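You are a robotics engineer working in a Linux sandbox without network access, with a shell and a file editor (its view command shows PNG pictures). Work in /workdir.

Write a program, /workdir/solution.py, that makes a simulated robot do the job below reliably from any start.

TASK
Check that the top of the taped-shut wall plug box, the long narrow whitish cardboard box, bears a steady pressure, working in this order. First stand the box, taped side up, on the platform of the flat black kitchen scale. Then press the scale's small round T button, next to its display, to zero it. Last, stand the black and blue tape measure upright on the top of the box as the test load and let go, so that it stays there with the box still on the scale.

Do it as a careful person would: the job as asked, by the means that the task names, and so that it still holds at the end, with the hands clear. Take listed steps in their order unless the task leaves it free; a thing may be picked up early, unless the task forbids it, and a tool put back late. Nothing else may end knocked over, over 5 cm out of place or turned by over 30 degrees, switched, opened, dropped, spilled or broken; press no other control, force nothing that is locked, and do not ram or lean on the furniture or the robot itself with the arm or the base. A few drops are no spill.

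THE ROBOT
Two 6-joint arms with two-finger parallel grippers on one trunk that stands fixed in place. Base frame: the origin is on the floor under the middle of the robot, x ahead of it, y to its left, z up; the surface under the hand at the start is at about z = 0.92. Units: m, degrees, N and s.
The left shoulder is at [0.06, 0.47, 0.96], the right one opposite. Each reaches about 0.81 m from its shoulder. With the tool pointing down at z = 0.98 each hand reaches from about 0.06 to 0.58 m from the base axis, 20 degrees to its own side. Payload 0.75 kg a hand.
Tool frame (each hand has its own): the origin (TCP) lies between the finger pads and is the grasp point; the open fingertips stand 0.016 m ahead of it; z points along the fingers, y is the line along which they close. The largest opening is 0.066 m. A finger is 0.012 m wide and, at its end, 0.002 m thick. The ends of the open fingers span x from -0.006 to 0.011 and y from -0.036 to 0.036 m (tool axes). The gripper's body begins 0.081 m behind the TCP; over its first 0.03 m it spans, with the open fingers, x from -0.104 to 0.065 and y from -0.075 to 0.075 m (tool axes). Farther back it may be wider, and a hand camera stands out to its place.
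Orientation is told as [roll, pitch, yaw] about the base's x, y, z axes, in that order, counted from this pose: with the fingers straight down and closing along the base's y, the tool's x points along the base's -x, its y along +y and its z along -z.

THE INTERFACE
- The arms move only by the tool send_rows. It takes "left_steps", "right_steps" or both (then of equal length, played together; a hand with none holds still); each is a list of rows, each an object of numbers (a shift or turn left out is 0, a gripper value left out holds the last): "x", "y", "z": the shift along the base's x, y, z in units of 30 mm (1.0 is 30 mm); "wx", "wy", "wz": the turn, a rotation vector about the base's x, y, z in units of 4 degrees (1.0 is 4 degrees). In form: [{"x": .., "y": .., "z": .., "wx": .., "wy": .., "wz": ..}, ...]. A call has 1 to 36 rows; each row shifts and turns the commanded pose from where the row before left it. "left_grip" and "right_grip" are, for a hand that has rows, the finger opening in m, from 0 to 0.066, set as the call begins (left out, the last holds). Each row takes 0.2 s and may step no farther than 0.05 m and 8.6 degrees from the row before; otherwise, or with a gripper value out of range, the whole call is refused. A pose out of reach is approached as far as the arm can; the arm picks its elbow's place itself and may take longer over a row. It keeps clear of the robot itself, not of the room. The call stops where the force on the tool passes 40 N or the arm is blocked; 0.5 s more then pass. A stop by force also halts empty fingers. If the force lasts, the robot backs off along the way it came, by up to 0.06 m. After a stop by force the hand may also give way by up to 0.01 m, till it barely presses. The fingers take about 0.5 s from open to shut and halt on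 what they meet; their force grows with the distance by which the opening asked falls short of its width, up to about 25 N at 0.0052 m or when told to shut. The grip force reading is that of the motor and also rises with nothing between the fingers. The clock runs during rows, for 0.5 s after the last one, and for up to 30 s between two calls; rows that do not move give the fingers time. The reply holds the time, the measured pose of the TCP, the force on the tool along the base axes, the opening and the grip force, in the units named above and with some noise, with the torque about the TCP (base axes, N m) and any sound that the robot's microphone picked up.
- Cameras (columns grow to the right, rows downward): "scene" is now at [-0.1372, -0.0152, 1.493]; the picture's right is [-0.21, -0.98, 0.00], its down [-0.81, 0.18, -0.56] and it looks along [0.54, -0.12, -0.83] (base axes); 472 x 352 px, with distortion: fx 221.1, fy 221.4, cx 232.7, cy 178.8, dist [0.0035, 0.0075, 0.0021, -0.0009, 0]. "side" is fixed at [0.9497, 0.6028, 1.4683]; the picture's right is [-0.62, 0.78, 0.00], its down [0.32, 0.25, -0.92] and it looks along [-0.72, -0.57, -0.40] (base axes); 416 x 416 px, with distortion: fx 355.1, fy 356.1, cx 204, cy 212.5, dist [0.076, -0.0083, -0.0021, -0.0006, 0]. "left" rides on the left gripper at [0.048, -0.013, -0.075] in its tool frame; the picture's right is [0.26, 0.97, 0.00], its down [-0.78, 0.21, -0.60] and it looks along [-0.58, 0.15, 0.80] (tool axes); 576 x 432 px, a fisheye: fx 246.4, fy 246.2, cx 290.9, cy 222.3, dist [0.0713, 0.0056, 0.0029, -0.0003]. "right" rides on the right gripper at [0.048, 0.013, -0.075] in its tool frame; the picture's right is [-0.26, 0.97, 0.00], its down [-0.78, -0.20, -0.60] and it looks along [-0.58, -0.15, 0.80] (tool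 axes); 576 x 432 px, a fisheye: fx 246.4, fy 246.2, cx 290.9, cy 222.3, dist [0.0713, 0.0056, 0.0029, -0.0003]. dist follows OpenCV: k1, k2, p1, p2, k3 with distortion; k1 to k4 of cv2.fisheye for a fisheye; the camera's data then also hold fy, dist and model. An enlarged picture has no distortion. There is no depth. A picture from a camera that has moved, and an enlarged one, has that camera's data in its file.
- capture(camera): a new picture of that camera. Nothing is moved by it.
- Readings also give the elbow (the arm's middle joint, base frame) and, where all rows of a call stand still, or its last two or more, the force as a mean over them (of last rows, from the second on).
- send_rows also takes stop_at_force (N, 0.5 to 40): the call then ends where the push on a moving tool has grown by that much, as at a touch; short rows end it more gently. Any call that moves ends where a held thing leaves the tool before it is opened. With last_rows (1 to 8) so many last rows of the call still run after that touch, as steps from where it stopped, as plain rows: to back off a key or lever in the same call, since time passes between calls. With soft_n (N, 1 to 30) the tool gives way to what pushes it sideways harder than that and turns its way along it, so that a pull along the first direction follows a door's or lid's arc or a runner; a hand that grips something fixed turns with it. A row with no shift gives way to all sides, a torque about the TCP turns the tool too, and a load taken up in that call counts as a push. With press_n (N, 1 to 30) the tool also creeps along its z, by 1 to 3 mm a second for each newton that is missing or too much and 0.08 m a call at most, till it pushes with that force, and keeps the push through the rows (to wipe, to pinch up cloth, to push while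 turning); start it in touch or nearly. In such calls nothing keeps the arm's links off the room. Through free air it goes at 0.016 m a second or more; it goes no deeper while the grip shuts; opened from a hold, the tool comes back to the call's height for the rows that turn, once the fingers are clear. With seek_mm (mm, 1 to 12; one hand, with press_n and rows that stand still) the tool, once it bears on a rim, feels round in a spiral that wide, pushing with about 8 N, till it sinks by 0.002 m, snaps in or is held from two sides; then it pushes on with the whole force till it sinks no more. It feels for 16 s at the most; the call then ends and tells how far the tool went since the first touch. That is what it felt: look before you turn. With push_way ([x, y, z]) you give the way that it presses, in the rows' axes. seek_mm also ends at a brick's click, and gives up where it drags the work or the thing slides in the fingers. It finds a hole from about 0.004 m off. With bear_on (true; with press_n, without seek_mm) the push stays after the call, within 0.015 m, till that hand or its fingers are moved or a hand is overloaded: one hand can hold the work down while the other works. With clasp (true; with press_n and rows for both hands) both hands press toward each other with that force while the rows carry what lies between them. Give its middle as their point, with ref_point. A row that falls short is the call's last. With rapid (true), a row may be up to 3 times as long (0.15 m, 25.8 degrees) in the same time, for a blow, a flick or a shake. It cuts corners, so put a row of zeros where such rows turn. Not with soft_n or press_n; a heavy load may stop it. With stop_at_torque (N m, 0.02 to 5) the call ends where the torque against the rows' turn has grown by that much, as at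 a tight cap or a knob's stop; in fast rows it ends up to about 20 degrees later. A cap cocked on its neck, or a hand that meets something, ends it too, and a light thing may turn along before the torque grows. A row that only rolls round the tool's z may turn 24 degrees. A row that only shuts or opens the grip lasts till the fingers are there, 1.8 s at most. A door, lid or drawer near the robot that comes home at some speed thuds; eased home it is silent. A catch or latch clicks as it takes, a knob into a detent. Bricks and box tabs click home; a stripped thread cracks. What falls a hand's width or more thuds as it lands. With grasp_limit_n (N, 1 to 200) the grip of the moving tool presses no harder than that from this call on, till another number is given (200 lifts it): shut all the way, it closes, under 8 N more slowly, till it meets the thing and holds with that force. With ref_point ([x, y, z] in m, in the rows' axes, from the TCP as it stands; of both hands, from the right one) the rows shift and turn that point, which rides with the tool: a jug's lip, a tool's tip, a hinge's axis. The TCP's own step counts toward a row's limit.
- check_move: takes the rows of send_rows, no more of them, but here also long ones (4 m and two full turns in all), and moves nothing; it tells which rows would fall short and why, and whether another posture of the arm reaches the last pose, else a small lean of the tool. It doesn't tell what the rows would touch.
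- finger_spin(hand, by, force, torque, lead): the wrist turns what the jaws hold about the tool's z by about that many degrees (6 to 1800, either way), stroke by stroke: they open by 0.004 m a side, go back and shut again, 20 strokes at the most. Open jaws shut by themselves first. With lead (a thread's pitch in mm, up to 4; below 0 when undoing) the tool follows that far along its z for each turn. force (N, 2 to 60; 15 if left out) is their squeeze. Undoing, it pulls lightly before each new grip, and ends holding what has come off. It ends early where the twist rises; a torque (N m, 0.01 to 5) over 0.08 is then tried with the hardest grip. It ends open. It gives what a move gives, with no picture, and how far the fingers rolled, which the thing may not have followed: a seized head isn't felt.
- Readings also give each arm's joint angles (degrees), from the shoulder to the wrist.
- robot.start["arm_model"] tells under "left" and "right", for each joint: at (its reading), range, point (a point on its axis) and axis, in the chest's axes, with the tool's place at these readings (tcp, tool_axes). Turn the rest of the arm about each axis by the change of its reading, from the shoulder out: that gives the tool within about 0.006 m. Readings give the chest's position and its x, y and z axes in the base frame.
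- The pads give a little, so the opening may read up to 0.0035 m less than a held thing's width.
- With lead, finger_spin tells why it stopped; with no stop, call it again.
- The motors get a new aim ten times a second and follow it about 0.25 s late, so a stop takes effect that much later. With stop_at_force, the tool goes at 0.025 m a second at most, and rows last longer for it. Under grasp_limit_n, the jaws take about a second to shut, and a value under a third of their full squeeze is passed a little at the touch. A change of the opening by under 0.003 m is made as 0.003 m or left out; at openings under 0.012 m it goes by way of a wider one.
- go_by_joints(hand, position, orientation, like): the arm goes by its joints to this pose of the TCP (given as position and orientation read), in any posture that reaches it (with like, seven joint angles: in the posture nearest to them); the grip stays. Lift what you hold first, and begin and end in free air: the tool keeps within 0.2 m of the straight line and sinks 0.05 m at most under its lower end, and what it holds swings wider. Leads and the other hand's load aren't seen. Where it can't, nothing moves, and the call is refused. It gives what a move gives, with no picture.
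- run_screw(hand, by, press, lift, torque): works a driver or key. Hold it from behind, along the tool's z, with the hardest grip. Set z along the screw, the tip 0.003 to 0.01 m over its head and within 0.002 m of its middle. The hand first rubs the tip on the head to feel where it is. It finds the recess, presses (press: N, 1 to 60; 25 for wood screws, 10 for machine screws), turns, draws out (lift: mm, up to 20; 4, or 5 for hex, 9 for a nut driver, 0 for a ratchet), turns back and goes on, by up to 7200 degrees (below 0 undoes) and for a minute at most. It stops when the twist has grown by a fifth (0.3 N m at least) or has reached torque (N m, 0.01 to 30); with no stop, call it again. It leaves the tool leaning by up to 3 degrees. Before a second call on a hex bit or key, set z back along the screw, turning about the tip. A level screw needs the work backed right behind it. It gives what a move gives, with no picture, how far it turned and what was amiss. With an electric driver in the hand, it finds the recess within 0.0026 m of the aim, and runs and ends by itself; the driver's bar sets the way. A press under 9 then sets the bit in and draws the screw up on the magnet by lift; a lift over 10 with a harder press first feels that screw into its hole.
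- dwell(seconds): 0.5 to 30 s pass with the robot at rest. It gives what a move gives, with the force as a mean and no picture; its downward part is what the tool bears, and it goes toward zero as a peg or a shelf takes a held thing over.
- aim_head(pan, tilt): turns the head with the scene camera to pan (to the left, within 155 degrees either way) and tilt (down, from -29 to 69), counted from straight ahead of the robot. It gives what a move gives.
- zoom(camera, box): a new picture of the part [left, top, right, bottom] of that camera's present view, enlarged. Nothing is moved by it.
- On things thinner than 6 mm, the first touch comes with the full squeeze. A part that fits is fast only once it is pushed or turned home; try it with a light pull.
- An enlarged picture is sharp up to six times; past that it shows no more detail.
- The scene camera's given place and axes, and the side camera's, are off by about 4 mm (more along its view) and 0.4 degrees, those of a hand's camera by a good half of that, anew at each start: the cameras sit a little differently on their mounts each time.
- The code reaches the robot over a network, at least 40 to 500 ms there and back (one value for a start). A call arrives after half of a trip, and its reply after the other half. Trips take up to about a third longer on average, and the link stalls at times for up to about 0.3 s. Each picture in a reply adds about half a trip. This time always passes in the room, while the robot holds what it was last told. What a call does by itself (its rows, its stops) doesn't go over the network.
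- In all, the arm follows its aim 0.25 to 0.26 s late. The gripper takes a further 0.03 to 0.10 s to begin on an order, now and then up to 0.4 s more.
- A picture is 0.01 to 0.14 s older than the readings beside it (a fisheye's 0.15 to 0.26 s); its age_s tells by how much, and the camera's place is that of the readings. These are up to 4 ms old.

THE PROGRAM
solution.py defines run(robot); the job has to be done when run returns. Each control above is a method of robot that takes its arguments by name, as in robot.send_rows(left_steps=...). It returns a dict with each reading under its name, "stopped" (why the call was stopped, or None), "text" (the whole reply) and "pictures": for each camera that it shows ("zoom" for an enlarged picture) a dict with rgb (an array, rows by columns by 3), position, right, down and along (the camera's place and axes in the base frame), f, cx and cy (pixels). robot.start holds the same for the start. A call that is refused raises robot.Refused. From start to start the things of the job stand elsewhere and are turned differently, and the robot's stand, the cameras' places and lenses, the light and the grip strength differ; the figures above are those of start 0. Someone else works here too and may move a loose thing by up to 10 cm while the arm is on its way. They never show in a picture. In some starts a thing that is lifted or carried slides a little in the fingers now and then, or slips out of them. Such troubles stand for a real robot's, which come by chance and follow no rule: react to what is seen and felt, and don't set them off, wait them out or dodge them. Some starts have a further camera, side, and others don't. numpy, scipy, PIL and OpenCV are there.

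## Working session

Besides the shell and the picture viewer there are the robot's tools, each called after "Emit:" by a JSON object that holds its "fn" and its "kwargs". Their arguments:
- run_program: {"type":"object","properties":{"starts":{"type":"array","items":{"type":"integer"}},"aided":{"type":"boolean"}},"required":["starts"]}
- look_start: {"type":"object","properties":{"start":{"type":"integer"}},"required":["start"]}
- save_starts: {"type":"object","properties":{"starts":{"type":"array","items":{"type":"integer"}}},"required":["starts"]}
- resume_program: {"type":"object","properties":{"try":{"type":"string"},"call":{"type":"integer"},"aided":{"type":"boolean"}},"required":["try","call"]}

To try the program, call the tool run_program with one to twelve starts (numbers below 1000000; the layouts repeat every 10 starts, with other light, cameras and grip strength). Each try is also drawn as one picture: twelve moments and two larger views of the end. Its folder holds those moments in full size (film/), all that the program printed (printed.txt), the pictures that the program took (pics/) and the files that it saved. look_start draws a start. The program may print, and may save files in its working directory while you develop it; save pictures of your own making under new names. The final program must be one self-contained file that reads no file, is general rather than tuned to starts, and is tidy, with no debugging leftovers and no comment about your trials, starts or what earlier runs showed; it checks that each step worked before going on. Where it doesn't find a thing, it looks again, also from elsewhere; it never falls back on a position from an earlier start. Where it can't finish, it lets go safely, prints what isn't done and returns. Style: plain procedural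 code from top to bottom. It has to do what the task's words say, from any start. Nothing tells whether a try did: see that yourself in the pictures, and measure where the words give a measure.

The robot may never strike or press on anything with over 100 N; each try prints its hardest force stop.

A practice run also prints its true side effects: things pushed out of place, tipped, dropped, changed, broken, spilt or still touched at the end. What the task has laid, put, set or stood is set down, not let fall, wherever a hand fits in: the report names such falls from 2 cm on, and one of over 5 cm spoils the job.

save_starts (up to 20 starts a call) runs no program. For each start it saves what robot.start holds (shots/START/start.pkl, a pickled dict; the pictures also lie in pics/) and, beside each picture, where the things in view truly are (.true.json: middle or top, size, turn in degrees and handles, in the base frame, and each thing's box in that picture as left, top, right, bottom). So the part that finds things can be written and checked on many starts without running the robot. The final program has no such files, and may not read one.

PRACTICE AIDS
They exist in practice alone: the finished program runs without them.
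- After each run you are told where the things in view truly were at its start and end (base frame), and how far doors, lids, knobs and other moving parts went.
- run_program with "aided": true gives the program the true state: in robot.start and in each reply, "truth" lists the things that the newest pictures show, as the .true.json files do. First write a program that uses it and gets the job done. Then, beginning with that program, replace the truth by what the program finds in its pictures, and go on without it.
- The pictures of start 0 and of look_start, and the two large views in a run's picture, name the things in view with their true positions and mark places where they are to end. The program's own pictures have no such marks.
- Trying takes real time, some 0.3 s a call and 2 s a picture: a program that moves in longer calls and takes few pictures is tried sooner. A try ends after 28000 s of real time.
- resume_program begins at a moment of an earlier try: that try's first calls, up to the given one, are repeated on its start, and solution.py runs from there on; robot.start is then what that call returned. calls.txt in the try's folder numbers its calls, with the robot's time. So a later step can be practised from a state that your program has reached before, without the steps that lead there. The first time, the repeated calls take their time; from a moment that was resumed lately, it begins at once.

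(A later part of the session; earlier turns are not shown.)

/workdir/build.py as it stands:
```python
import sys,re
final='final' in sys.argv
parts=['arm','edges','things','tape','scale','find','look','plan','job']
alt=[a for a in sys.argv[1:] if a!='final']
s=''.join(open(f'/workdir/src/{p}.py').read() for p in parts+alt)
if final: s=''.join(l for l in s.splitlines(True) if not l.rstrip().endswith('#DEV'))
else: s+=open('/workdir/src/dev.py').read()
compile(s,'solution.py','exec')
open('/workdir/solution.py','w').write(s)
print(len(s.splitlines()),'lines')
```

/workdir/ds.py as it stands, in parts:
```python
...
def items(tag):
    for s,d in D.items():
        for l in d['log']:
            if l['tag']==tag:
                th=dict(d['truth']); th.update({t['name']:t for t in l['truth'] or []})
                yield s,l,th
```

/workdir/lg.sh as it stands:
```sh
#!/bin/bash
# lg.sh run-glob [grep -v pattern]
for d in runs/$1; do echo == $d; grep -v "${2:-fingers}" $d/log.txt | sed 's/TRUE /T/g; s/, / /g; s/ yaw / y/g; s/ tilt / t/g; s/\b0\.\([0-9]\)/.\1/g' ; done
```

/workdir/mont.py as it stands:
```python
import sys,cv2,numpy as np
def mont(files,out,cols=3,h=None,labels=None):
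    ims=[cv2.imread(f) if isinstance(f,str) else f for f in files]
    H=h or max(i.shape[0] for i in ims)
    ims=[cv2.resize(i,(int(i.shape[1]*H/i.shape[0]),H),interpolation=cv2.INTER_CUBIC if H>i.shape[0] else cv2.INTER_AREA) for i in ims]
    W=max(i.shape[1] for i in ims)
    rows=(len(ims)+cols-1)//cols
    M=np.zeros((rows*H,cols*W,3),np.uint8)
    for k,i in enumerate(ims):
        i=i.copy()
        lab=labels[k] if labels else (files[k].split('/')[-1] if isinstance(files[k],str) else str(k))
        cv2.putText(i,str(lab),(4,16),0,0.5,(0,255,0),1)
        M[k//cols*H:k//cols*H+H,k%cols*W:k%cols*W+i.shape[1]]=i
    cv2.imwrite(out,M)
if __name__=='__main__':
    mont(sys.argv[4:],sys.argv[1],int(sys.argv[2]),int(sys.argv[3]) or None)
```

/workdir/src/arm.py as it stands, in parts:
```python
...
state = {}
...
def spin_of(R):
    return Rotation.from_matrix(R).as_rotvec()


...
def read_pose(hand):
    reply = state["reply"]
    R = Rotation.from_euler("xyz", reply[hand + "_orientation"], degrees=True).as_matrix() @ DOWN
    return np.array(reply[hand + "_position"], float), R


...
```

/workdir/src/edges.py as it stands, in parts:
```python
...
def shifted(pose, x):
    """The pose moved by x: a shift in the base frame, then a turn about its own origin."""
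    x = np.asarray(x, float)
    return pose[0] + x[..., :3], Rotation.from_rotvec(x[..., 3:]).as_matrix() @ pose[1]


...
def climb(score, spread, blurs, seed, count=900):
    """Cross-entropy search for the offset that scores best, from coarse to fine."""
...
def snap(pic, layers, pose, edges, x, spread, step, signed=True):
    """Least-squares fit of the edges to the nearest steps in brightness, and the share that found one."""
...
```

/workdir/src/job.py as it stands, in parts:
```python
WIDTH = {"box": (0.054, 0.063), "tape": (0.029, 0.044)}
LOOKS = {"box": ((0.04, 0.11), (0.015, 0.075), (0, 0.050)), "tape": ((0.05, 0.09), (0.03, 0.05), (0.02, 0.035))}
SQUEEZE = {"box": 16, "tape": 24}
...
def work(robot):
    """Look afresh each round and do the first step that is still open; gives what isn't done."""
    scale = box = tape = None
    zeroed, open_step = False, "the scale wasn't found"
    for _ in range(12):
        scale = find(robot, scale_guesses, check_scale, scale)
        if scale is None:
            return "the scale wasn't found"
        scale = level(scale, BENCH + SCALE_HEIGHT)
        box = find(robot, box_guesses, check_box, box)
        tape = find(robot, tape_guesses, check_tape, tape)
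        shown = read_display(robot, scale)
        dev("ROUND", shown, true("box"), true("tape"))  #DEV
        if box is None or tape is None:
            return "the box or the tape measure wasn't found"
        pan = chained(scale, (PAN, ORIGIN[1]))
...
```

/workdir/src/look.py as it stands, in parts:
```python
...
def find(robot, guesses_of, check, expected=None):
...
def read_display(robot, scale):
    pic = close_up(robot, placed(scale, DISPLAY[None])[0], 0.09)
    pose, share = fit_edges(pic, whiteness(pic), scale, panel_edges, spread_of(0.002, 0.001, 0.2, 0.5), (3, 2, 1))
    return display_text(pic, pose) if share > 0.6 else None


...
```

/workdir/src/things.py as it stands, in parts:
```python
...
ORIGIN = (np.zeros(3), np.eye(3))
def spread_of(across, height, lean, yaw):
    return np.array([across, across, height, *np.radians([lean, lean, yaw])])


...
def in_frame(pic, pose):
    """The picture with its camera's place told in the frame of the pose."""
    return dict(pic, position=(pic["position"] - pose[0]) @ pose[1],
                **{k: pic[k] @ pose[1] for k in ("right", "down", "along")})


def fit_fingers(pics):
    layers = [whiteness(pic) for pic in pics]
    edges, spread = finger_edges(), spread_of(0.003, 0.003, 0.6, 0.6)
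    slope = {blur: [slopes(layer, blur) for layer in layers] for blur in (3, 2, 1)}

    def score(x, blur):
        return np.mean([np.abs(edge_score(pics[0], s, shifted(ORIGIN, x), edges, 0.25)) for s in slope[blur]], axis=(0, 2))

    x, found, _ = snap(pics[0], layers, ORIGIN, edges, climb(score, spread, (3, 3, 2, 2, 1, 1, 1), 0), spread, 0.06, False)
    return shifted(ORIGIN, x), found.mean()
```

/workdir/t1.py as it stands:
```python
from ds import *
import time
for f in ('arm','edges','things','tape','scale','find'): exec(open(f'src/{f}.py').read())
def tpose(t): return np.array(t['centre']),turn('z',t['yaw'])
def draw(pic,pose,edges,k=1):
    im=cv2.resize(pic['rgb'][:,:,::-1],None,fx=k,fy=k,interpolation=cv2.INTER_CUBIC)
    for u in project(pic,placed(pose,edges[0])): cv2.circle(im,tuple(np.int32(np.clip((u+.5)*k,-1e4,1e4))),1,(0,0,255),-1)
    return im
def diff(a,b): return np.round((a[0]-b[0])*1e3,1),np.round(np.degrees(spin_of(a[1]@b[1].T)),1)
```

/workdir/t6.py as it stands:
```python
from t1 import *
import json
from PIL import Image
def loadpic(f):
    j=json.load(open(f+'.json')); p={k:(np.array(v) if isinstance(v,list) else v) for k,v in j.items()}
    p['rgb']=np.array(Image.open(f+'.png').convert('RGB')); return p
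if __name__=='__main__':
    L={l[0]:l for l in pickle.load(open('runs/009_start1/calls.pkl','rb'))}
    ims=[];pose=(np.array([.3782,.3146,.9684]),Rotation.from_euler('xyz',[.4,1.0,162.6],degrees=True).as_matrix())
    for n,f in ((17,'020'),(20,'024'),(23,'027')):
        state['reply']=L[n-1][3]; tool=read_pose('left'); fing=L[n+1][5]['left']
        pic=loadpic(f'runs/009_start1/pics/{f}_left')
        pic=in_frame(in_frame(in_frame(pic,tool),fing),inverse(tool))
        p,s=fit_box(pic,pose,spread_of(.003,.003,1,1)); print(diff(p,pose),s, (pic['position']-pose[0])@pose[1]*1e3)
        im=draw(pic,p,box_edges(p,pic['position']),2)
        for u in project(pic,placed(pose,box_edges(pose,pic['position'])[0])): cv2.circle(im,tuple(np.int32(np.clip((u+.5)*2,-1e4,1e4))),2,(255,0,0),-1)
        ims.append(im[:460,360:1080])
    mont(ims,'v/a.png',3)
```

View /workdir/v/a.png

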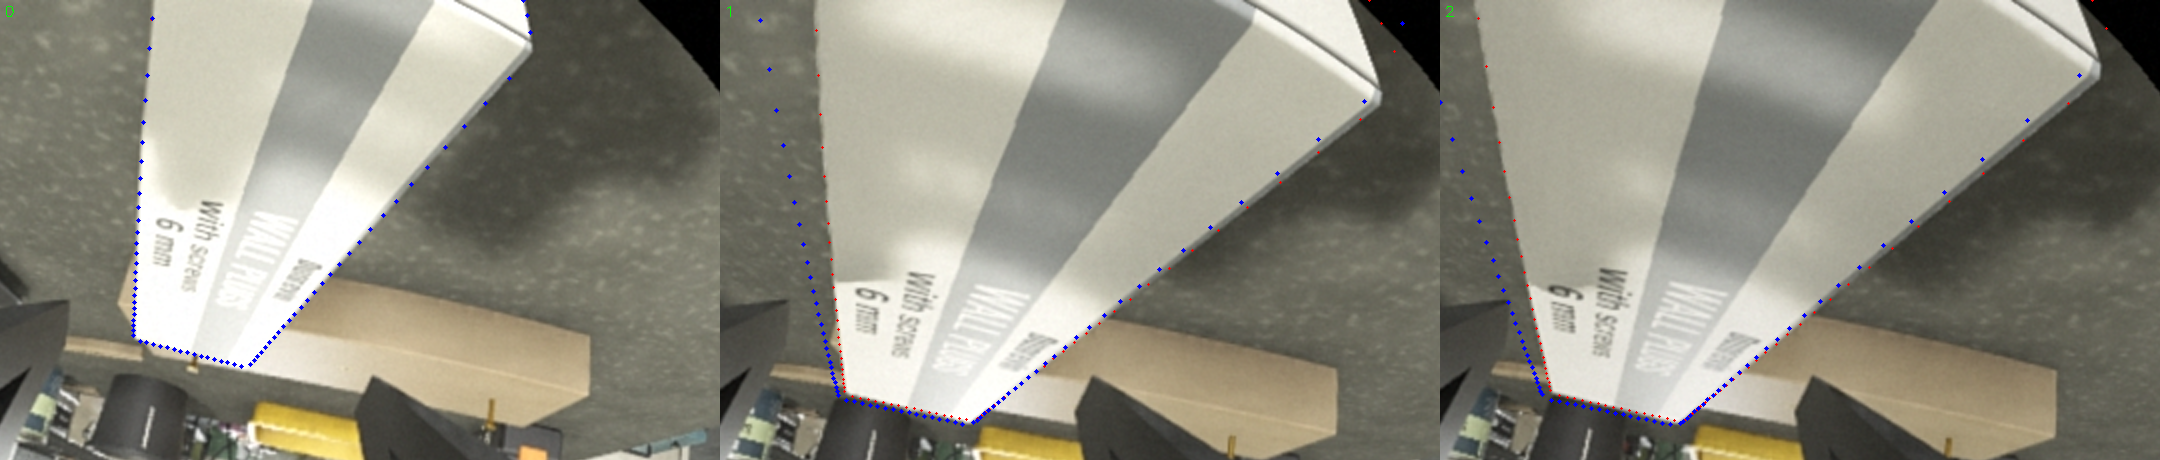

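```bash
cd /workdir && grep -H fingers runs/00[6-9]*/log.txt | cut -c6-; python3 - <<'E'
from t6 import *
L={l[0]:l for l in pickle.load(open('runs/009_start1/calls.pkl','rb'))}
for n in (13,16,19,22,24,25,26,27,28): print(n,L[n][3]['left_joint angles'],L[n][3]['left_wrist_torque'],L[n][3]['left_ft_force'])
for n in (15,18,21): print(L[n][5]['left'][0]*1e3,np.degrees(spin_of(L[n][5]['left'][1])))
E
```

```text
006_start0/log.txt:[11 18.8] fingers left [-2.1, 2.6, 3.9] 0.8889
006_start0/log.txt:[14 23.1] fingers left [-2.2, 2.6, 4.0] 0.9206
006_start0/log.txt:[17 27.0] fingers left [-2.2, 2.6, 4.1] 0.9286
007_start1/log.txt:[14 21.1] fingers left [-0.9, -0.7, 3.7] 0.881
007_start1/log.txt:[17 25.3] fingers left [-0.9, -0.7, 3.7] 0.873
007_start1/log.txt:[20 29.8] fingers left [-1.0, -0.7, 3.7] 0.9206
008_start1/log.txt:[11 20.1] fingers left [-0.6, -1.1, 4.1] 0.873
008_start1/log.txt:[14 24.4] fingers left [-0.7, -1.0, 4.1] 0.8968
008_start1/log.txt:[17 28.6] fingers left [-0.7, -1.0, 4.1] 0.9048
008_start22/log.txt:[11 20.7] fingers left [-3.3, -0.3, 3.7] 0.8968
008_start22/log.txt:[14 25.6] fingers left [-3.3, -0.3, 3.8] 0.8889
008_start22/log.txt:[17 30.5] fingers left [-3.3, -0.3, 3.9] 0.8889
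008_start24/log.txt:[11 20.1] fingers left [-2.4, 1.1, 1.6] 0.9524
008_start24/log.txt:[14 24.7] fingers left [-2.4, 1.1, 1.6] 0.9762
008_start24/log.txt:[17 28.4] fingers left [-2.4, 1.1, 1.7] 0.9762
008_start27/log.txt:[11 17.6] fingers left [2.9, -0.5, -0.3] 0.8968
008_start27/log.txt:[14 21.7] fingers left [2.9, -0.5, -0.3] 0.9048
008_start27/log.txt:[17 26.5] fingers left [2.9, -0.5, -0.3] 0.9286
009_start1/log.txt:[14 23.3] fingers left [-0.6, -0.7, 4.0] 0.873
009_start1/log.txt:[17 27.9] fingers left [-0.6, -0.6, 4.1] 0.9127
009_start1/log.txt:[20 32.8] fingers left [1.8, -4.2, -3.8] 0.8016
13 [41.5, -40.9, 0.0, 128.3, -22.8, 52.8, 32.9] [0.33, 0.18, 0.17] [6.5, -7.8, 6.3]
16 [35.8, -37.6, 0.0, 132.6, -19.8, 41.5, 28.9] [0.29, 0.22, 0.15] [-2.6, -1.8, 6.7]
19 [34.2, -32.5, 0.0, 135.0, -20.5, 34.3, 28.8] [0.15, 0.37, 0.1] [-2.1, -0.6, 7.2]
22 [32.0, -32.1, 0.0, 135.6, -18.6, 32.3, 26.2] [0.29, 0.26, 0.08] [-3.7, -1.6, 6.9]
24 [31.5, -30.5, 0.0, 137.3, -18.6, 29.0, 26.0] [0.13, 0.29, 0.1] [-1.2, -2.0, 8.1]
25 [31.5, -29.6, 0.0, 138.9, -20.6, 27.1, 27.7] [0.16, 0.35, 0.14] [-0.6, -0.9, 8.4]
26 [31.7, -28.7, 0.0, 141.2, -24.5, 24.0, 32.3] [0.15, 0.34, 0.19] [-0.6, 1.1, 8.8]
27 [31.8, -27.4, 0.0, 142.5, -25.9, 22.0, 33.9] [0.27, 0.24, 0.14] [-2.1, -2.4, 7.5]
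28 [31.5, -27.2, 0.0, 142.8, -26.4, 20.9, 34.3] [0.17, 0.31, 0.17] [-1.4, -1.7, 7.6]
[-0.576  -0.666   4.0364] [-0.3511  0.125   0.1681]
[-0.6304 -0.6414  4.1005] [-0.3739  0.057   0.185 ]
[ 1.8327 -4.1825 -3.7964] [-0.5787  0.149  -1.0495]
```

```bash
cd /workdir && python3 - <<'E'
s=open('/workdir/src/things.py').read()
old=s[s.index("    x, found, _ = snap(pics[0], layers, ORIGIN"):]
new='''    fits = [snap(pics[0], layers, ORIGIN, edges, climb(score, spread, (3, 3, 2, 2, 1, 1, 1), seed), spread, 0.06, False)
            for seed in range(5)]
    x, found, _ = max(fits, key=lambda fit: score(fit[0][None], 1)[0])
    return shifted(ORIGIN, x), found.mean()
'''
s=s.replace(old,new)
open('/workdir/src/things.py','w').write(s)
E
cat > t7.py <<'E'
from t6 import *
import re
from multiprocessing import Pool
def sets():
    for s,d in D.items():
        for hand,tag in (('left','hbox'),('right','htape')):
            v=[]
            for l in d['log']:
                if l['tag']==tag:
                    state['reply']=l['reply']; v.append(in_frame(l['pic'],read_pose(hand)))
            yield (s,hand),v[:3]
    L={l[0]:l for l in pickle.load(open('runs/009_start1/calls.pkl','rb'))}
    v=[]
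    for n,f in ((14,'016'),(17,'020'),(20,'024')):
        state['reply']=L[n-1][3]; v.append(in_frame(loadpic(f'runs/009_start1/pics/{f}_left'),read_pose('left')))
    yield ('009','left'),v
def job(a):
    k,v=a; out=[]
    for n in range(1,len(v)+1):
        t=time.process_time(); p,s=fit_fingers(v[:n]); out.append(f"{np.round(p[0]*1e3,1)} {s:.2f}")
    return k,out,round(time.process_time()-t,1)
if __name__=='__main__':
    import os; print(os.cpu_count())
    with Pool() as P:
        for r in P.map(job,list(sets())): print(*r)
E
OMP_NUM_THREADS=1 python3 t7.py
```

```text
2
(1, 'left') ['[-0.7 -0.9  3.8] 0.86', '[-0.8 -0.9  3.9] 0.90', '[-0.7 -0.9  3.9] 0.94'] 2.3
(1, 'right') ['[-0.7 -0.9 -3. ] 0.85', '[-0.7 -0.9 -2.9] 0.91', '[-0.7 -0.9 -2.8] 0.94'] 2.3
(6, 'left') ['[-2.1  1.   0.7] 0.90', '[-2.1  1.   0.8] 0.98', '[-2.1  1.   0.9] 0.96'] 2.3
(6, 'right') ['[-0.1 -2.1  1.4] 0.90', '[-0.1 -2.1  1.4] 0.92', '[-0.1 -2.1  1.4] 0.96'] 2.6
(10, 'left') ['[ 1.8  1.7 -0.6] 0.85', '[ 1.7  1.7 -0.6] 0.88', '[ 1.8  1.7 -0.6] 0.88'] 2.2
(10, 'right') ['[-1.2  3.3 -2.3] 0.91', '[-1.2  3.3 -2.3] 0.94', '[-1.2  3.3 -2.3] 0.96'] 2.3
(12, 'left') ['[-0.7 -4.6  1.5] 0.87', '[-0.7 -4.7  1.4] 0.87', '[-0.7 -4.6  1.5] 0.90'] 2.4
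(12, 'right') ['[ 1.   0.3 -2. ] 0.94', '[ 1.   0.3 -2. ] 0.98', '[ 1.   0.2 -2. ] 0.99'] 2.7
(13, 'left') ['[-0.1 -1.4  1.3] 0.83', '[-0.1 -1.4  1.4] 0.88', '[-0.1 -1.4  1.4] 0.90'] 2.3
(13, 'right') ['[ 0.8  0.9 -3.1] 0.95', '[ 0.8  0.9 -3.1] 0.98', '[ 0.8  0.9 -3.1] 1.00'] 2.9
(14, 'left') ['[-2.4  1.1  3. ] 0.90', '[-2.4  1.1  3.1] 0.94', '[-2.4  1.1  3.1] 0.93'] 2.4
(14, 'right') ['[-1.2  1.5 -2.5] 0.92', '[-1.2  1.5 -2.4] 0.97', '[-1.3  1.5 -2.4] 1.00'] 2.3
(15, 'left') ['[ 1.5 -0.4  0.2] 0.94', '[ 1.5 -0.4  0.3] 0.96', '[ 1.5 -0.4  0.2] 0.98'] 2.6
(15, 'right') ['[ 2.4  1.2 -1.3] 0.92', '[ 2.4  1.2 -1.3] 0.99', '[ 2.4  1.2 -1.3] 1.00'] 2.6
(17, 'left') ['[ 4.4 -1.5 -0.8] 0.89', '[ 4.4 -1.6 -0.8] 0.95', '[ 4.4 -1.6 -0.8] 0.97'] 2.4
(17, 'right') ['[-2.7  1.  -1.6] 0.90', '[-2.7  1.  -1.6] 0.93', '[-2.6  1.  -1.7] 0.97'] 2.4
(18, 'left') ['[-2.6  0.8  4.1] 0.93', '[-2.6  0.8  4.1] 0.96', '[-2.6  0.7  4. ] 0.98'] 2.4
(18, 'right') ['[ 2.9 -1.3 -2.1] 0.92', '[ 2.9 -1.3 -2.2] 0.95', '[ 2.9 -1.3 -2.2] 0.94'] 2.4
(19, 'left') ['[1.  2.  1.6] 0.94', '[1.  2.  1.6] 0.98', '[1.  2.  1.6] 0.98'] 2.7
(19, 'right') ['[-3.  -2.8  2.9] 0.95', '[-3.  -2.8  2.9] 0.98', '[-3.  -2.8  2.9] 0.99'] 3.0
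('009', 'left') ['[-0.6 -0.7  4. ] 0.87', '[-0.6 -0.6  4.1] 0.91', '[-0.6 -0.6  4.1] 0.93'] 2.8
```

```bash
cd /workdir && python3 - <<'E'
s=open('/workdir/src/job.py').read()
s=s.replace('''        scale = find(robot, scale_guesses, check_scale, scale)
        if scale is None:
''','''        if scale is None or read_display(robot, scale) is None:
            scale = find(robot, scale_guesses, check_scale) or scale
        if scale is None:
''').replace('((0.04, 0.11), (0.015, 0.075), (0, 0.050))','((0.055, 0.11), (0.03, 0.075), (0.012, 0.050))')
open('/workdir/src/job.py','w').write(s)
s=open('/workdir/src/look.py').read()
s=s.replace("spread_of(0.002, 0.001, 0.2, 0.5), (3, 2, 1))","spread_of(0.004, 0.002, 0.3, 1), (6, 4, 3, 2, 1))")
open('/workdir/src/look.py','w').write(s)
E
python3 build.py
```

```text
926 lines
```

Emit:
{"fn": "run_program", "kwargs": {"starts": [1], "aided": true}}

```text
start 1: the program ran to its end; ended at 378 s after 270 calls; force stops 1, the hardest at 40 N; side effects: dented board was pushed out of place; scale was pushed out of place; picture: runs/010_start1/film.png
truly, at the start (base frame, m): wall plug box middle [0.379, 0.318, 0.965], turned -15.0 degrees; kitchen scale pan top [0.548, 0.0, 0.938], turned -90.0 degrees; kitchen scale tare button middle [0.444, -0.055, 0.939], slid to -0.0 (shut 0.0, open 0.002); tape measure middle [0.419, -0.259, 0.953], turned 104.0 degrees; right batten screw middle [0.584, 0.27, 0.975], slid to 0.0 (shut 0.0, open 0.022); kitchen scale middle [0.53, 0.0, 0.929], turned -90.0 degrees; screw batten middle [0.58, 0.38, 0.942], turned -88.0 degrees
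truly, at the end (base frame, m): wall plug box middle [0.615, -0.171, 0.983], turned 82.0 degrees; kitchen scale pan top [0.617, -0.158, 0.938], turned -83.0 degrees; kitchen scale tare button middle [0.52, -0.225, 0.939], slid to -0.0 (shut 0.0, open 0.002); tape measure middle [0.617, -0.172, 1.061], turned 30.0 degrees; sanding block middle [0.546, -0.605, 0.936], turned -10.0 degrees; screw batten middle [0.58, 0.38, 0.942], turned -88.0 degrees; dented board middle [0.615, -0.406, 0.929], turned -83.0 degrees; microwave power dial middle [0.577, -0.84, 1.114], turned to 180.0 degrees (shut 0.0, open 180.0)
truly, parts that move: kitchen scale tare button slides from 0 (shut) to 2 (open) mm: -0 at the start, -0 to 2 on the way, -0 at the end; right batten screw slides from 0 (shut) to 22 (open) mm: 0 at the start, 0 to 0 on the way, 0 at the end; microwave power dial turns from 0 (shut) to 180 (open) degrees: 180 at the start, 180 to 180 on the way, 180 at the end; left batten screw slides from 0 (shut) to 22 (open) mm: 0 at the start, 0 to 0 on the way, 0 at the end; middle batten screw slides from 0 (shut) to 22 (open) mm: 22 at the start, 22 to 22 on the way, 22 at the end
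Not done: the box or the tape measure wasn't found
```

```bash
cd /workdir && ./lg.sh '010_*' 'fingers\| in \[' | tail -n +12
```

```text
[20 31.1] off [.2 -1.2 -.5]
[26 41.7] grip .0585 14.6 <[.0322 .0001 .0217] [179.5 44.9 -.5]> T[.38 .318 .965] y-15.0 t0 z [.92 1.01]
[30 46.4] carried <[.3467 .3232 1.0289] [179.0 45.6 161.8]> .0585 T[.375 .318 .996] y-16.0 t19 z [.921 1.071]
[32 51.2] carried <[.4167 .1695 1.0392] [-179.7 45.4 119.9]> .0585 T[.428 .15 1.005] y-60.0 t26 z [.92 1.091]
[33 51.2] held <[.4297 .1461 1.0057] [2.9 -24.8 118.3]> .8917 guess <[.4333 .1411 1.0154] [.6 .5 119.8]> T[.428 .15 1.005] y-60.0 t26 z [.92 1.091]
[34 54.5] STOP stopped in row 9 (left hand): the force on the tool passed its limit at 40 N (the readings are from after the stop); the commanded pose is now the measured one
[36 57.4] carried <[.5221 .0371 1.0317] [173.9 70.1 115.6]> .0581 T[.535 .018 1.008] y-59.0 t19 z [.933 1.083]
[37 57.4] held <[.5248 .0176 1.0291] [-2.4 25.6 113.9]> .1333 guess <[.5428 .0041 1.0234] [-1.9 25.3 120.5]> T[.535 .018 1.008] y-59.0 t19 z [.934 1.083]
[39 60.6] carried <[.5212 .0366 1.0175] [173.7 70.5 115.2]> .0581 T[.534 .018 .995] y-59.0 t18 z [.921 1.069]
[41 62.2] down 1.016 T[.534 .018 .994] y-59.0 t18 z [.92 1.067] T[.419 -.259 .953] y104.0 t1 z [.92 .987]
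[42 63.1] down 1.015 T[.534 .018 .993] y-59.0 t17 z [.92 1.065] T[.419 -.259 .953] y104.0 t1 z [.92 .987]
[43 63.9] down 1.014 T[.534 .018 .992] y-59.0 t17 z [.92 1.064] T[.419 -.259 .953] y104.0 t1 z [.92 .987]
[44 64.8] down 1.013 T[.534 .018 .991] y-59.0 t16 z [.92 1.063] T[.419 -.259 .953] y104.0 t1 z [.92 .987]
[47 78.2] left T[.528 .021 .965] y-56.0 t0 z [.92 1.01]
[50 78.2] scale <[.5975 -.1696 .9422] [-.9 .3 6.1]> .6923
[52 78.2] box <[.5276 .0145 .9674] [-.7 .5 124.0]> 1
[54 78.2] tape <[.4215 -.2688 .9555] [.7 .2 104.1]> .9678
[55 78.2] ROUND zero T[.528 .021 .965] y-56.0 t0 z [.92 1.01] T[.419 -.259 .953] y104.0 t1 z [.92 .987]
[55 78.2] plan box left <[.032 -.0 .023] [180.0 40.0 -.0]> <[.31 .0 .965] [.0 .0 -180.0]>
[59 92.1] hand sees box <[.5276 .0176 .9689] [-1.1 1.2 122.5]> 1 T[.528 .021 .965] y-56.0 t0 z [.92 1.01]
[59 92.1] off [9.9 -5.0 19.5]
[62 95.7] hand sees box <[.5277 .0179 .9685] [-.9 1.1 122.5]> 1 T[.528 .021 .965] y-56.0 t0 z [.92 1.01]
[62 95.7] off [-3.8 -.9 -14.1]
[65 99.6] hand sees box <[.5273 .0184 .9685] [-.8 1.1 122.6]> .9873 T[.528 .021 .965] y-56.0 t0 z [.92 1.01]
[65 99.6] off [-3.2 1.4 -1.7]
[68 102.8] hand sees box <[.527 .0185 .9682] [-.7 1.1 122.6]> .9872 T[.528 .021 .965] y-56.0 t0 z [.92 1.01]
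[68 102.8] off [1.7 -.3 -.6]
[74 111.4] grip .0581 13.9 <[.0321 .0001 .0215] [180.0 39.9 .1]> T[.528 .02 .965] y-56.0 t0 z [.92 1.01]
[78 116.2] carried <[.5111 .0439 1.0208] [179.3 40.4 122.0]> .0581 T[.529 .02 .996] y-56.0 t1 z [.949 1.043]
[80 122.3] carried <[.2765 -.0002 1.0252] [179.4 40.1 179.8]> .0581 T[.31 .005 1.001] y2.0 t2 z [.953 1.048]
[81 122.3] held <[.3152 -.0019 .9919] [-.4 1.3 -178.2]> .6167 guess <[.3094 -.0026 1.0006] [-.4 .2 -179.9]> T[.31 .005 1.0] y2.0 t2 z [.952 1.047]
[83 124.9] carried <[.2772 .0034 1.0136] [178.9 39.5 179.6]> .0581 T[.311 .008 .989] y2.0 t2 z [.94 1.038]
[84 124.9] held <[.3155 .0011 .9817] [-.8 1.5 -178.0]> .6333 guess <[.3099 .0012 .9887] [-.8 -.4 -179.8]> T[.311 .008 .989] y2.0 t2 z [.94 1.038]
[85 126.7] carried <[.2773 .0015 1.0059] [-179.6 39.6 -179.4]> .0581 T[.311 .006 .982] y2.0 t2 z [.934 1.03]
[86 127.5] down 1.004 T[.311 .007 .979] y2.0 t2 z [.931 1.027] T[.419 -.259 .953] y104.0 t1 z [.92 .987]
[87 128.4] down 1.001 T[.311 .007 .976] y2.0 t2 z [.928 1.024] T[.419 -.259 .953] y104.0 t1 z [.92 .987]
[88 129.2] down .9984 T[.311 .007 .974] y2.0 t2 z [.926 1.022] T[.419 -.259 .953] y104.0 t1 z [.92 .987]
[89 130.1] down .9951 T[.311 .007 .97] y2.0 t2 z [.922 1.018] T[.419 -.259 .953] y104.0 t1 z [.92 .987]
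[90 130.9] down .993 T[.311 .007 .969] y2.0 t2 z [.921 1.017] T[.419 -.259 .953] y104.0 t1 z [.92 .987]
[91 131.7] down .9912 T[.312 .007 .967] y2.0 t1 z [.92 1.014] T[.419 -.259 .953] y104.0 t1 z [.92 .987]
[92 132.6] down .9888 T[.312 .007 .965] y2.0 t1 z [.92 1.011] T[.419 -.259 .953] y104.0 t1 z [.92 .987]
[93 133.4] down .9888 T[.312 .007 .966] y2.0 t1 z [.92 1.011] T[.419 -.259 .953] y104.0 t1 z [.92 .987]
[94 134.3] down .9885 T[.312 .007 .965] y2.0 t1 z [.92 1.011] T[.419 -.259 .953] y104.0 t1 z [.92 .987]
[97 147.1] left T[.312 .007 .965] y2.0 t0 z [.92 1.01]
[100 147.1] box <[.3106 .0005 .9665] [.1 .7 -177.9]> 1
[102 147.1] tape <[.4184 -.2673 .9586] [.7 .2 104.2]> .968
[103 147.1] ROUND zero T[.312 .007 .965] y2.0 t0 z [.92 1.01] T[.419 -.259 .953] y104.0 t1 z [.92 .987]
[103 147.1] plan box right <[.032 -.0 .023] [180.0 55.0 -.0]> <[.6134 -.1806 .983] [.0 .0 -98.9]>
[107 160.7] hand sees box <[.3238 .0061 .975] [-.1 3.2 -178.7]> 1 T[.312 .007 .965] y2.0 t0 z [.92 1.01]
[107 160.7] off [-12.7 -6.1 6.1]
[110 165.3] hand sees box <[.3218 .0074 .974] [-.2 3.0 -178.4]> .9167 T[.312 .007 .965] y2.0 t0 z [.92 1.01]
[110 165.3] off [-.1 -.8 -2.1]
[113 170.5] hand sees box <[.3197 .0083 .974] [-1.0 2.8 -178.1]> .9867 T[.312 .007 .965] y2.0 t0 z [.92 1.01]
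[113 170.5] off [1.6 -.3 .3]
[119 181.3] grip .0581 14 <[.0315 .0002 .021] [-179.6 55.0 .5]> T[.312 .006 .965] y2.0 t0 z [.92 1.01]
[123 188.0] carried <[.2879 .009 1.0883] [179.1 57.6 -178.8]> .0581 T[.312 .011 1.061] y3.0 t0 z [1.016 1.106]
[125 196.9] carried <[.5698 -.365 1.0727] [176.3 55.1 -101.8]> .0581 T[.577 -.342 1.062] y80.0 t3 z [1.012 1.112]
[126 196.9] held <[.5776 -.351 1.067] [-3.7 2.8 -99.6]> .75 guess <[.5646 -.3415 1.0428] [-2.3 .1 -98.9]> T[.577 -.342 1.062] y80.0 t3 z [1.012 1.112]
[128 202.3] carried <[.6053 -.1927 1.0183] [-176.7 51.9 -95.7]> .0581 T[.614 -.17 1.006] y81.0 t4 z [.958 1.053]
[129 202.3] held <[.6112 -.1776 1.0111] [9.0 -1.0 -99.7]> .8667 guess <[.6012 -.1706 .9866] [1.8 -3.1 -98.5]> T[.614 -.17 1.006] y81.0 t4 z [.958 1.053]
[130 204.9] carried <[.6092 -.1957 1.0053] [168.5 52.5 -106.8]> .0581 T[.614 -.172 .993] y82.0 t5 z [.944 1.042]
[132 206.3] down 1.005 T[.614 -.172 .994] y82.0 t5 z [.944 1.043] T[.419 -.259 .953] y104.0 t1 z [.92 .987]
[134 207.7] down 1.002 T[.614 -.172 .991] y82.0 t5 z [.941 1.04] T[.419 -.259 .953] y104.0 t1 z [.92 .987]
[136 209.1] down .9987 T[.615 -.172 .987] y82.0 t5 z [.938 1.036] T[.419 -.259 .953] y104.0 t1 z [.92 .987]
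[138 210.5] down .9973 T[.615 -.172 .985] y82.0 t5 z [.938 1.033] T[.419 -.259 .953] y104.0 t1 z [.92 .987]
[143 222.2] left T[.614 -.171 .983] y82.0 t0 z [.938 1.028]
[146 222.2] box <[.6124 -.1788 .9881] [.1 -.3 -97.5]> 1
[148 222.2] tape <[.4207 -.2685 .9563] [.5 .2 104.3]> .9662
[149 222.2] ROUND load T[.614 -.171 .983] y82.0 t0 z [.938 1.028] T[.419 -.259 .953] y104.0 t1 z [.92 .987]
[149 222.2] button hold <[-.0846 -.0548 .0221] [-180.0 15.0 -158.8]>
[153 233.3] hand sees scale <[.6018 -.1671 .9305] [-1.4 .3 6.9]> 1 Tbutton [.52 -.225 .939] now -.0
[153 233.3] off [3.2 .5 -10.7]
[156 237.3] hand sees scale <[.6009 -.1643 .9318] [-1.7 .6 6.8]> .8378 Tbutton [.52 -.225 .939] now -.0
[156 237.3] off [-.6 2.8 3.2]
[160 244.6] hand sees scale <[.6008 -.1626 .9321] [-1.8 1.0 6.8]> 1 Tbutton [.52 -.225 .939] now -.0
[160 244.6] off [2.2 4.4 1.8]
[163 247.7] hand sees scale <[.6007 -.1622 .9322] [-1.8 1.2 6.8]> 1 Tbutton [.52 -.225 .939] now -.0
[163 247.7] off [.3 .8 1.2]
[166 250.7] hand sees scale <[.6004 -.1619 .9326] [-1.9 1.4 6.8]> 1 Tbutton [.52 -.225 .939] now -.0
[166 250.7] off [-1.0 .3 -.2]
[170 254.4] press [2.3 2.5 1.6] .973 load Tbutton [.52 -.225 .939] now -.0 [1.3 1.9 6.5]
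[173 257.2] press [2.3 2.3 -2.6] .9054 load Tbutton [.52 -.225 .939] now .0003 [2.2 1.1 6.8]
[176 260.2] press [2.5 2.6 -5.0] .8514 load Tbutton [.52 -.225 .937] now .002 [7.7 4.0 12.6]
[179 263.3] press [2.4 2.2 -5.2] .8649 load Tbutton [.52 -.225 .937] now .002 [7.5 3.7 16.7]
[182 266.4] press [2.2 2.3 -5.1] .8649 load Tbutton [.52 -.225 .937] now .002 [5.6 2.6 19.2]
[185 269.5] press [2.2 2.2 -5.3] .8514 load Tbutton [.52 -.225 .937] now .002 [3.1 2.0 21.4]
[188 272.6] press [2.2 2.0 -5.5] .8514 load Tbutton [.52 -.225 .937] now .002 [.0 .1 23.7]
[191 275.8] press [2.3 2.4 -5.3] .8514 load Tbutton [.52 -.225 .937] now .002 [-.7 .1 28.6]
[194 278.9] press [2.4 2.3 -5.2] .8514 load Tbutton [.52 -.225 .937] now .002 [-2.2 -2.0 31.9]
[197 281.9] press [4.9 3.5 -5.2] .8919 load Tbutton [.52 -.225 .937] now .002 [-3.1 -1.7 31.4]
[204 294.4] box <[.6125 -.1787 .9882] [.2 -.4 -97.6]> .9917
[206 294.4] tape <[.4205 -.2684 .9567] [.5 .2 104.2]> .9667
[207 294.4] ROUND zero T[.615 -.171 .983] y82.0 t0 z [.938 1.028] T[.419 -.259 .953] y104.0 t1 z [.92 .987]
[207 294.4] plan tape right <[-.004 .0 .012] [180.0 45.0 180.0]> <[.6125 -.1787 1.0615] [.0 .0 30.0]>
[211 308.4] hand sees tape <[.4101 -.2636 .9478] [4.2 .4 106.4]> .9215 T[.419 -.259 .953] y104.0 t1 z [.92 .987]
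[211 308.4] off [5.7 7.0 -11.1]
[214 311.8] hand sees tape <[.4119 -.2613 .949] [4.0 .4 106.0]> .9187 T[.419 -.259 .953] y104.0 t1 z [.92 .987]
[214 311.8] off [3.6 -2.3 2.0]
[217 314.2] hand sees tape <[.412 -.2604 .9492] [4.0 .5 106.2]> .9085 T[.419 -.259 .953] y104.0 t1 z [.92 .987]
[217 314.2] off [1.6 -.5 .6]
[223 322.7] grip .0319 19.7 <[-.0037 -.0001 .011] [-179.9 45.1 -179.9]> T[.417 -.259 .953] y105.0 t1 z [.92 .987]
[227 327.6] carried <[.4145 -.2631 .9988] [173.7 44.4 -78.2]> .0319 T[.417 -.259 .994] y105.0 t1 z [.96 1.028]
[229 335.1] carried <[.4347 -.196 1.0975] [-179.7 44.8 -149.8]> .0319 T[.436 -.194 1.09] y30.0 t1 z [1.055 1.124]
[231 336.2] hand sees box <[.618 -.1749 .9777] [.3 -1.9 -97.1]> 1 T[.615 -.171 .983] y82.0 t0 z [.938 1.028]
[232 340.2] carried <[.6121 -.1743 1.0975] [-178.3 44.7 -148.2]> .0319 T[.614 -.175 1.091] y31.0 t1 z [1.057 1.125]
[234 341.3] hand sees box <[.6144 -.1735 .9777] [-.2 -1.8 -97.6]> .8654 T[.615 -.171 .983] y82.0 t0 z [.938 1.028]
[236 344.3] carried <[.6128 -.1731 1.0826] [-178.2 43.8 -148.7]> .0315 T[.615 -.173 1.076] y31.0 t2 z [1.041 1.11]
[238 345.6] down 1.076 T[.615 -.171 .983] y82.0 t0 z [.938 1.028] T[.615 -.173 1.069] y30.0 t2 z [1.034 1.104]
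[240 346.8] down 1.072 T[.615 -.171 .983] y82.0 t0 z [.938 1.028] T[.615 -.173 1.065] y30.0 t2 z [1.03 1.1]
[242 348.1] down 1.069 T[.615 -.171 .983] y82.0 t0 z [.938 1.028] T[.616 -.172 1.062] y30.0 t1 z [1.028 1.097]
[247 360.8] left T[.617 -.172 1.061] y30.0 t0 z [1.027 1.095]
[250 360.8] box <[.6133 -.1786 .9881] [.1 -.4 -97.6]> .7833
[252 360.8] tape <[.619 -.1626 1.0659] [.1 -.4 64.8]> .7093
[253 360.8] tape <[.736 -.3586 .9582] [-.3 .4 86.1]> .5437
[254 360.8] tape <[.7105 -.3702 .9513] [-.2 .1 164.6]> .6587
[257 366.7] tape <[.6186 -.1797 1.0717] [.2 .1 29.5]> .8401
[258 366.7] tape <[.729 -.3594 .9711] [-.4 .1 76.1]> .5778
[261 370.2] tape <[.6174 -.1762 1.0667] [.1 -.0 29.5]> .7044
[262 370.2] tape <[.6806 -.3274 .9652] [.1 .1 167.9]> .6142
[263 370.2] tape <[.6937 -.3481 .9612] [.5 .3 -141.5]> .5343
[264 370.2] tape <[.7032 -.3678 .9543] [-.4 .5 164.9]> .6091
[267 375.0] tape <[.6122 -.1611 1.0702] [-.1 -.3 66.6]> .7259
[268 375.0] tape <[.7288 -.3619 .9631] [.1 .7 80.3]> .5472
[269 375.0] tape <[.7103 -.3738 .9501] [-.2 -.1 164.9]> .6538
[270 375.0] ROUND load T[.615 -.171 .983] y82.0 t0 z [.938 1.028] T[.617 -.172 1.061] y30.0 t0 z [1.027 1.095]
```

```bash
cd /workdir
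cat > tr.py <<'E'
import pickle,sys
L=pickle.load(open(f'/workdir/runs/{sys.argv[1]}/calls.pkl','rb')); a,b=int(sys.argv[2]),int(sys.argv[3]); h=sys.argv[4] if len(sys.argv)>4 else 'left'; nm=sys.argv[5] if len(sys.argv)>5 else 'wall plug box'
for l in L[a-1:b]:
    r=l[3]; t=[t for t in r.get('truth') or [] if t['name']==nm]
    if 'time' in r: print(l[0],l[1][:5],r['time'],r[h+'_position'],r[h+'_orientation'],r[h+'_grip_width'],r[h+'_grasp_force'],r[h+'_wrist_torque'],t and (t[0]['centre'],t[0]['yaw'],t[0]['tilt']),r['stopped'] or '',[x for x in r['text'].splitlines() if 'sound' in x or 'hear' in x])
E
python3 tr.py 010_start1 25 36; ls runs/010_start1/pics | grep png | tr '\n' ' ' | cut -c1-500; ls runs/010_start1/pics | grep png | tail -24 | tr '\n' ' '
```

```text
25 send_ 39.3 [0.3464, 0.3244, 0.9892] [1.4, -46.0, -18.4] 0.0661 0.0 [0.16, 0.29, 0.25] ([0.379, 0.318, 0.965], -15.0, 0)  []
26 send_ 41.7 [0.3463, 0.324, 0.9885] [1.1, -46.0, -18.4] 0.0585 14.6 [-0.07, 0.3, 0.04] ([0.38, 0.318, 0.965], -15.0, 0)  []
27 dwell 42.9 [0.3463, 0.324, 0.9885] [1.1, -46.0, -18.4] 0.0585 14.9 [-0.11, 0.24, 0.02] ([0.38, 0.318, 0.965], -15.0, 0)  []
29 send_ 45.1 [0.3444, 0.3253, 1.0134] [1.9, -43.8, -19.0] 0.0585 15.0 [-0.17, -0.23, -0.15] ([0.377, 0.319, 0.989], -15.0, 1)  []
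30 send_ 46.4 [0.3467, 0.3232, 1.0289] [1.0, -45.6, -18.2] 0.0585 15.0 [-0.19, -0.02, -0.07] ([0.375, 0.318, 0.996], -16.0, 19)  []
31 send_ 50.4 [0.418, 0.1727, 1.0455] [-0.1, -46.5, -60.2] 0.0585 14.9 [0.15, -0.32, 0.21] ([0.43, 0.152, 1.011], -60.0, 26)  []
32 send_ 51.2 [0.4167, 0.1695, 1.0392] [-0.3, -45.4, -60.1] 0.0585 15.6 [0.0, 0.22, -0.11] ([0.428, 0.15, 1.005], -60.0, 26)  []
34 send_ 54.5 [0.4702, 0.1041, 1.0379] [3.1, -57.6, -62.6] 0.0581 17.4 [-0.54, -0.39, 0.06] ([0.479, 0.09, 1.01], -60.0, 31) stopped in row 9 (left hand): the force on the tool passed its limit at 40 N (the readings are from after the stop); the commanded pose is now the measured one []
35 send_ 56.6 [0.5186, 0.0468, 1.0278] [8.1, -69.1, -66.3] 0.0581 16.9 [0.31, 0.19, -0.45] ([0.531, 0.028, 1.004], -58.0, 20)  []
36 send_ 57.4 [0.5221, 0.0371, 1.0317] [6.1, -70.1, -64.4] 0.0581 17.4 [0.28, 0.2, -0.18] ([0.535, 0.018, 1.008], -59.0, 19)  []
000_left.png 000_right.png 000_scene.png 000_side.png 005_scene.png 006_zoom.png 007_scene.png 008_zoom.png 009_scene.png 010_zoom.png 011_zoom.png 016_left.png 020_left.png 024_left.png 034_left.png 040_zoom.png 045_zoom.png 048_zoom.png 059_zoom.png 060_scene.png 061_zoom.png 062_scene.png 063_zoom.png 064_scene.png 065_zoom.png 066_zoom.png 071_left.png 075_left.png 079_left.png 082_left.png 092_left.png 098_zoom.png 101_zoom.png 118_zoom.png 119_scene.png 120_zoom.png 121_scene.png 122_zoom.
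269_zoom.png 271_zoom.png 273_zoom.png 275_zoom.png 281_zoom.png 282_scene.png 283_zoom.png 284_scene.png 285_zoom.png 286_zoom.png 287_zoom.png 289_scene.png 290_zoom.png 291_zoom.png 293_scene.png 294_zoom.png 295_zoom.png 296_zoom.png 297_zoom.png 299_scene.png 300_zoom.png 301_zoom.png 302_zoom.png 303_zoom.png 
```

```bash
cd /workdir && P=runs/010_start1/pics; python3 mont.py v/a.png 4 330 $P/034_left.png $P/040_zoom.png $P/045_zoom.png $(ls $P/*right.png | sed -n '10p;15p;21p;23p;24p;25p;26p') $P/283_zoom.png $P/285_zoom.png; ls $P/*right.png | wc -l
```

```text
26
```

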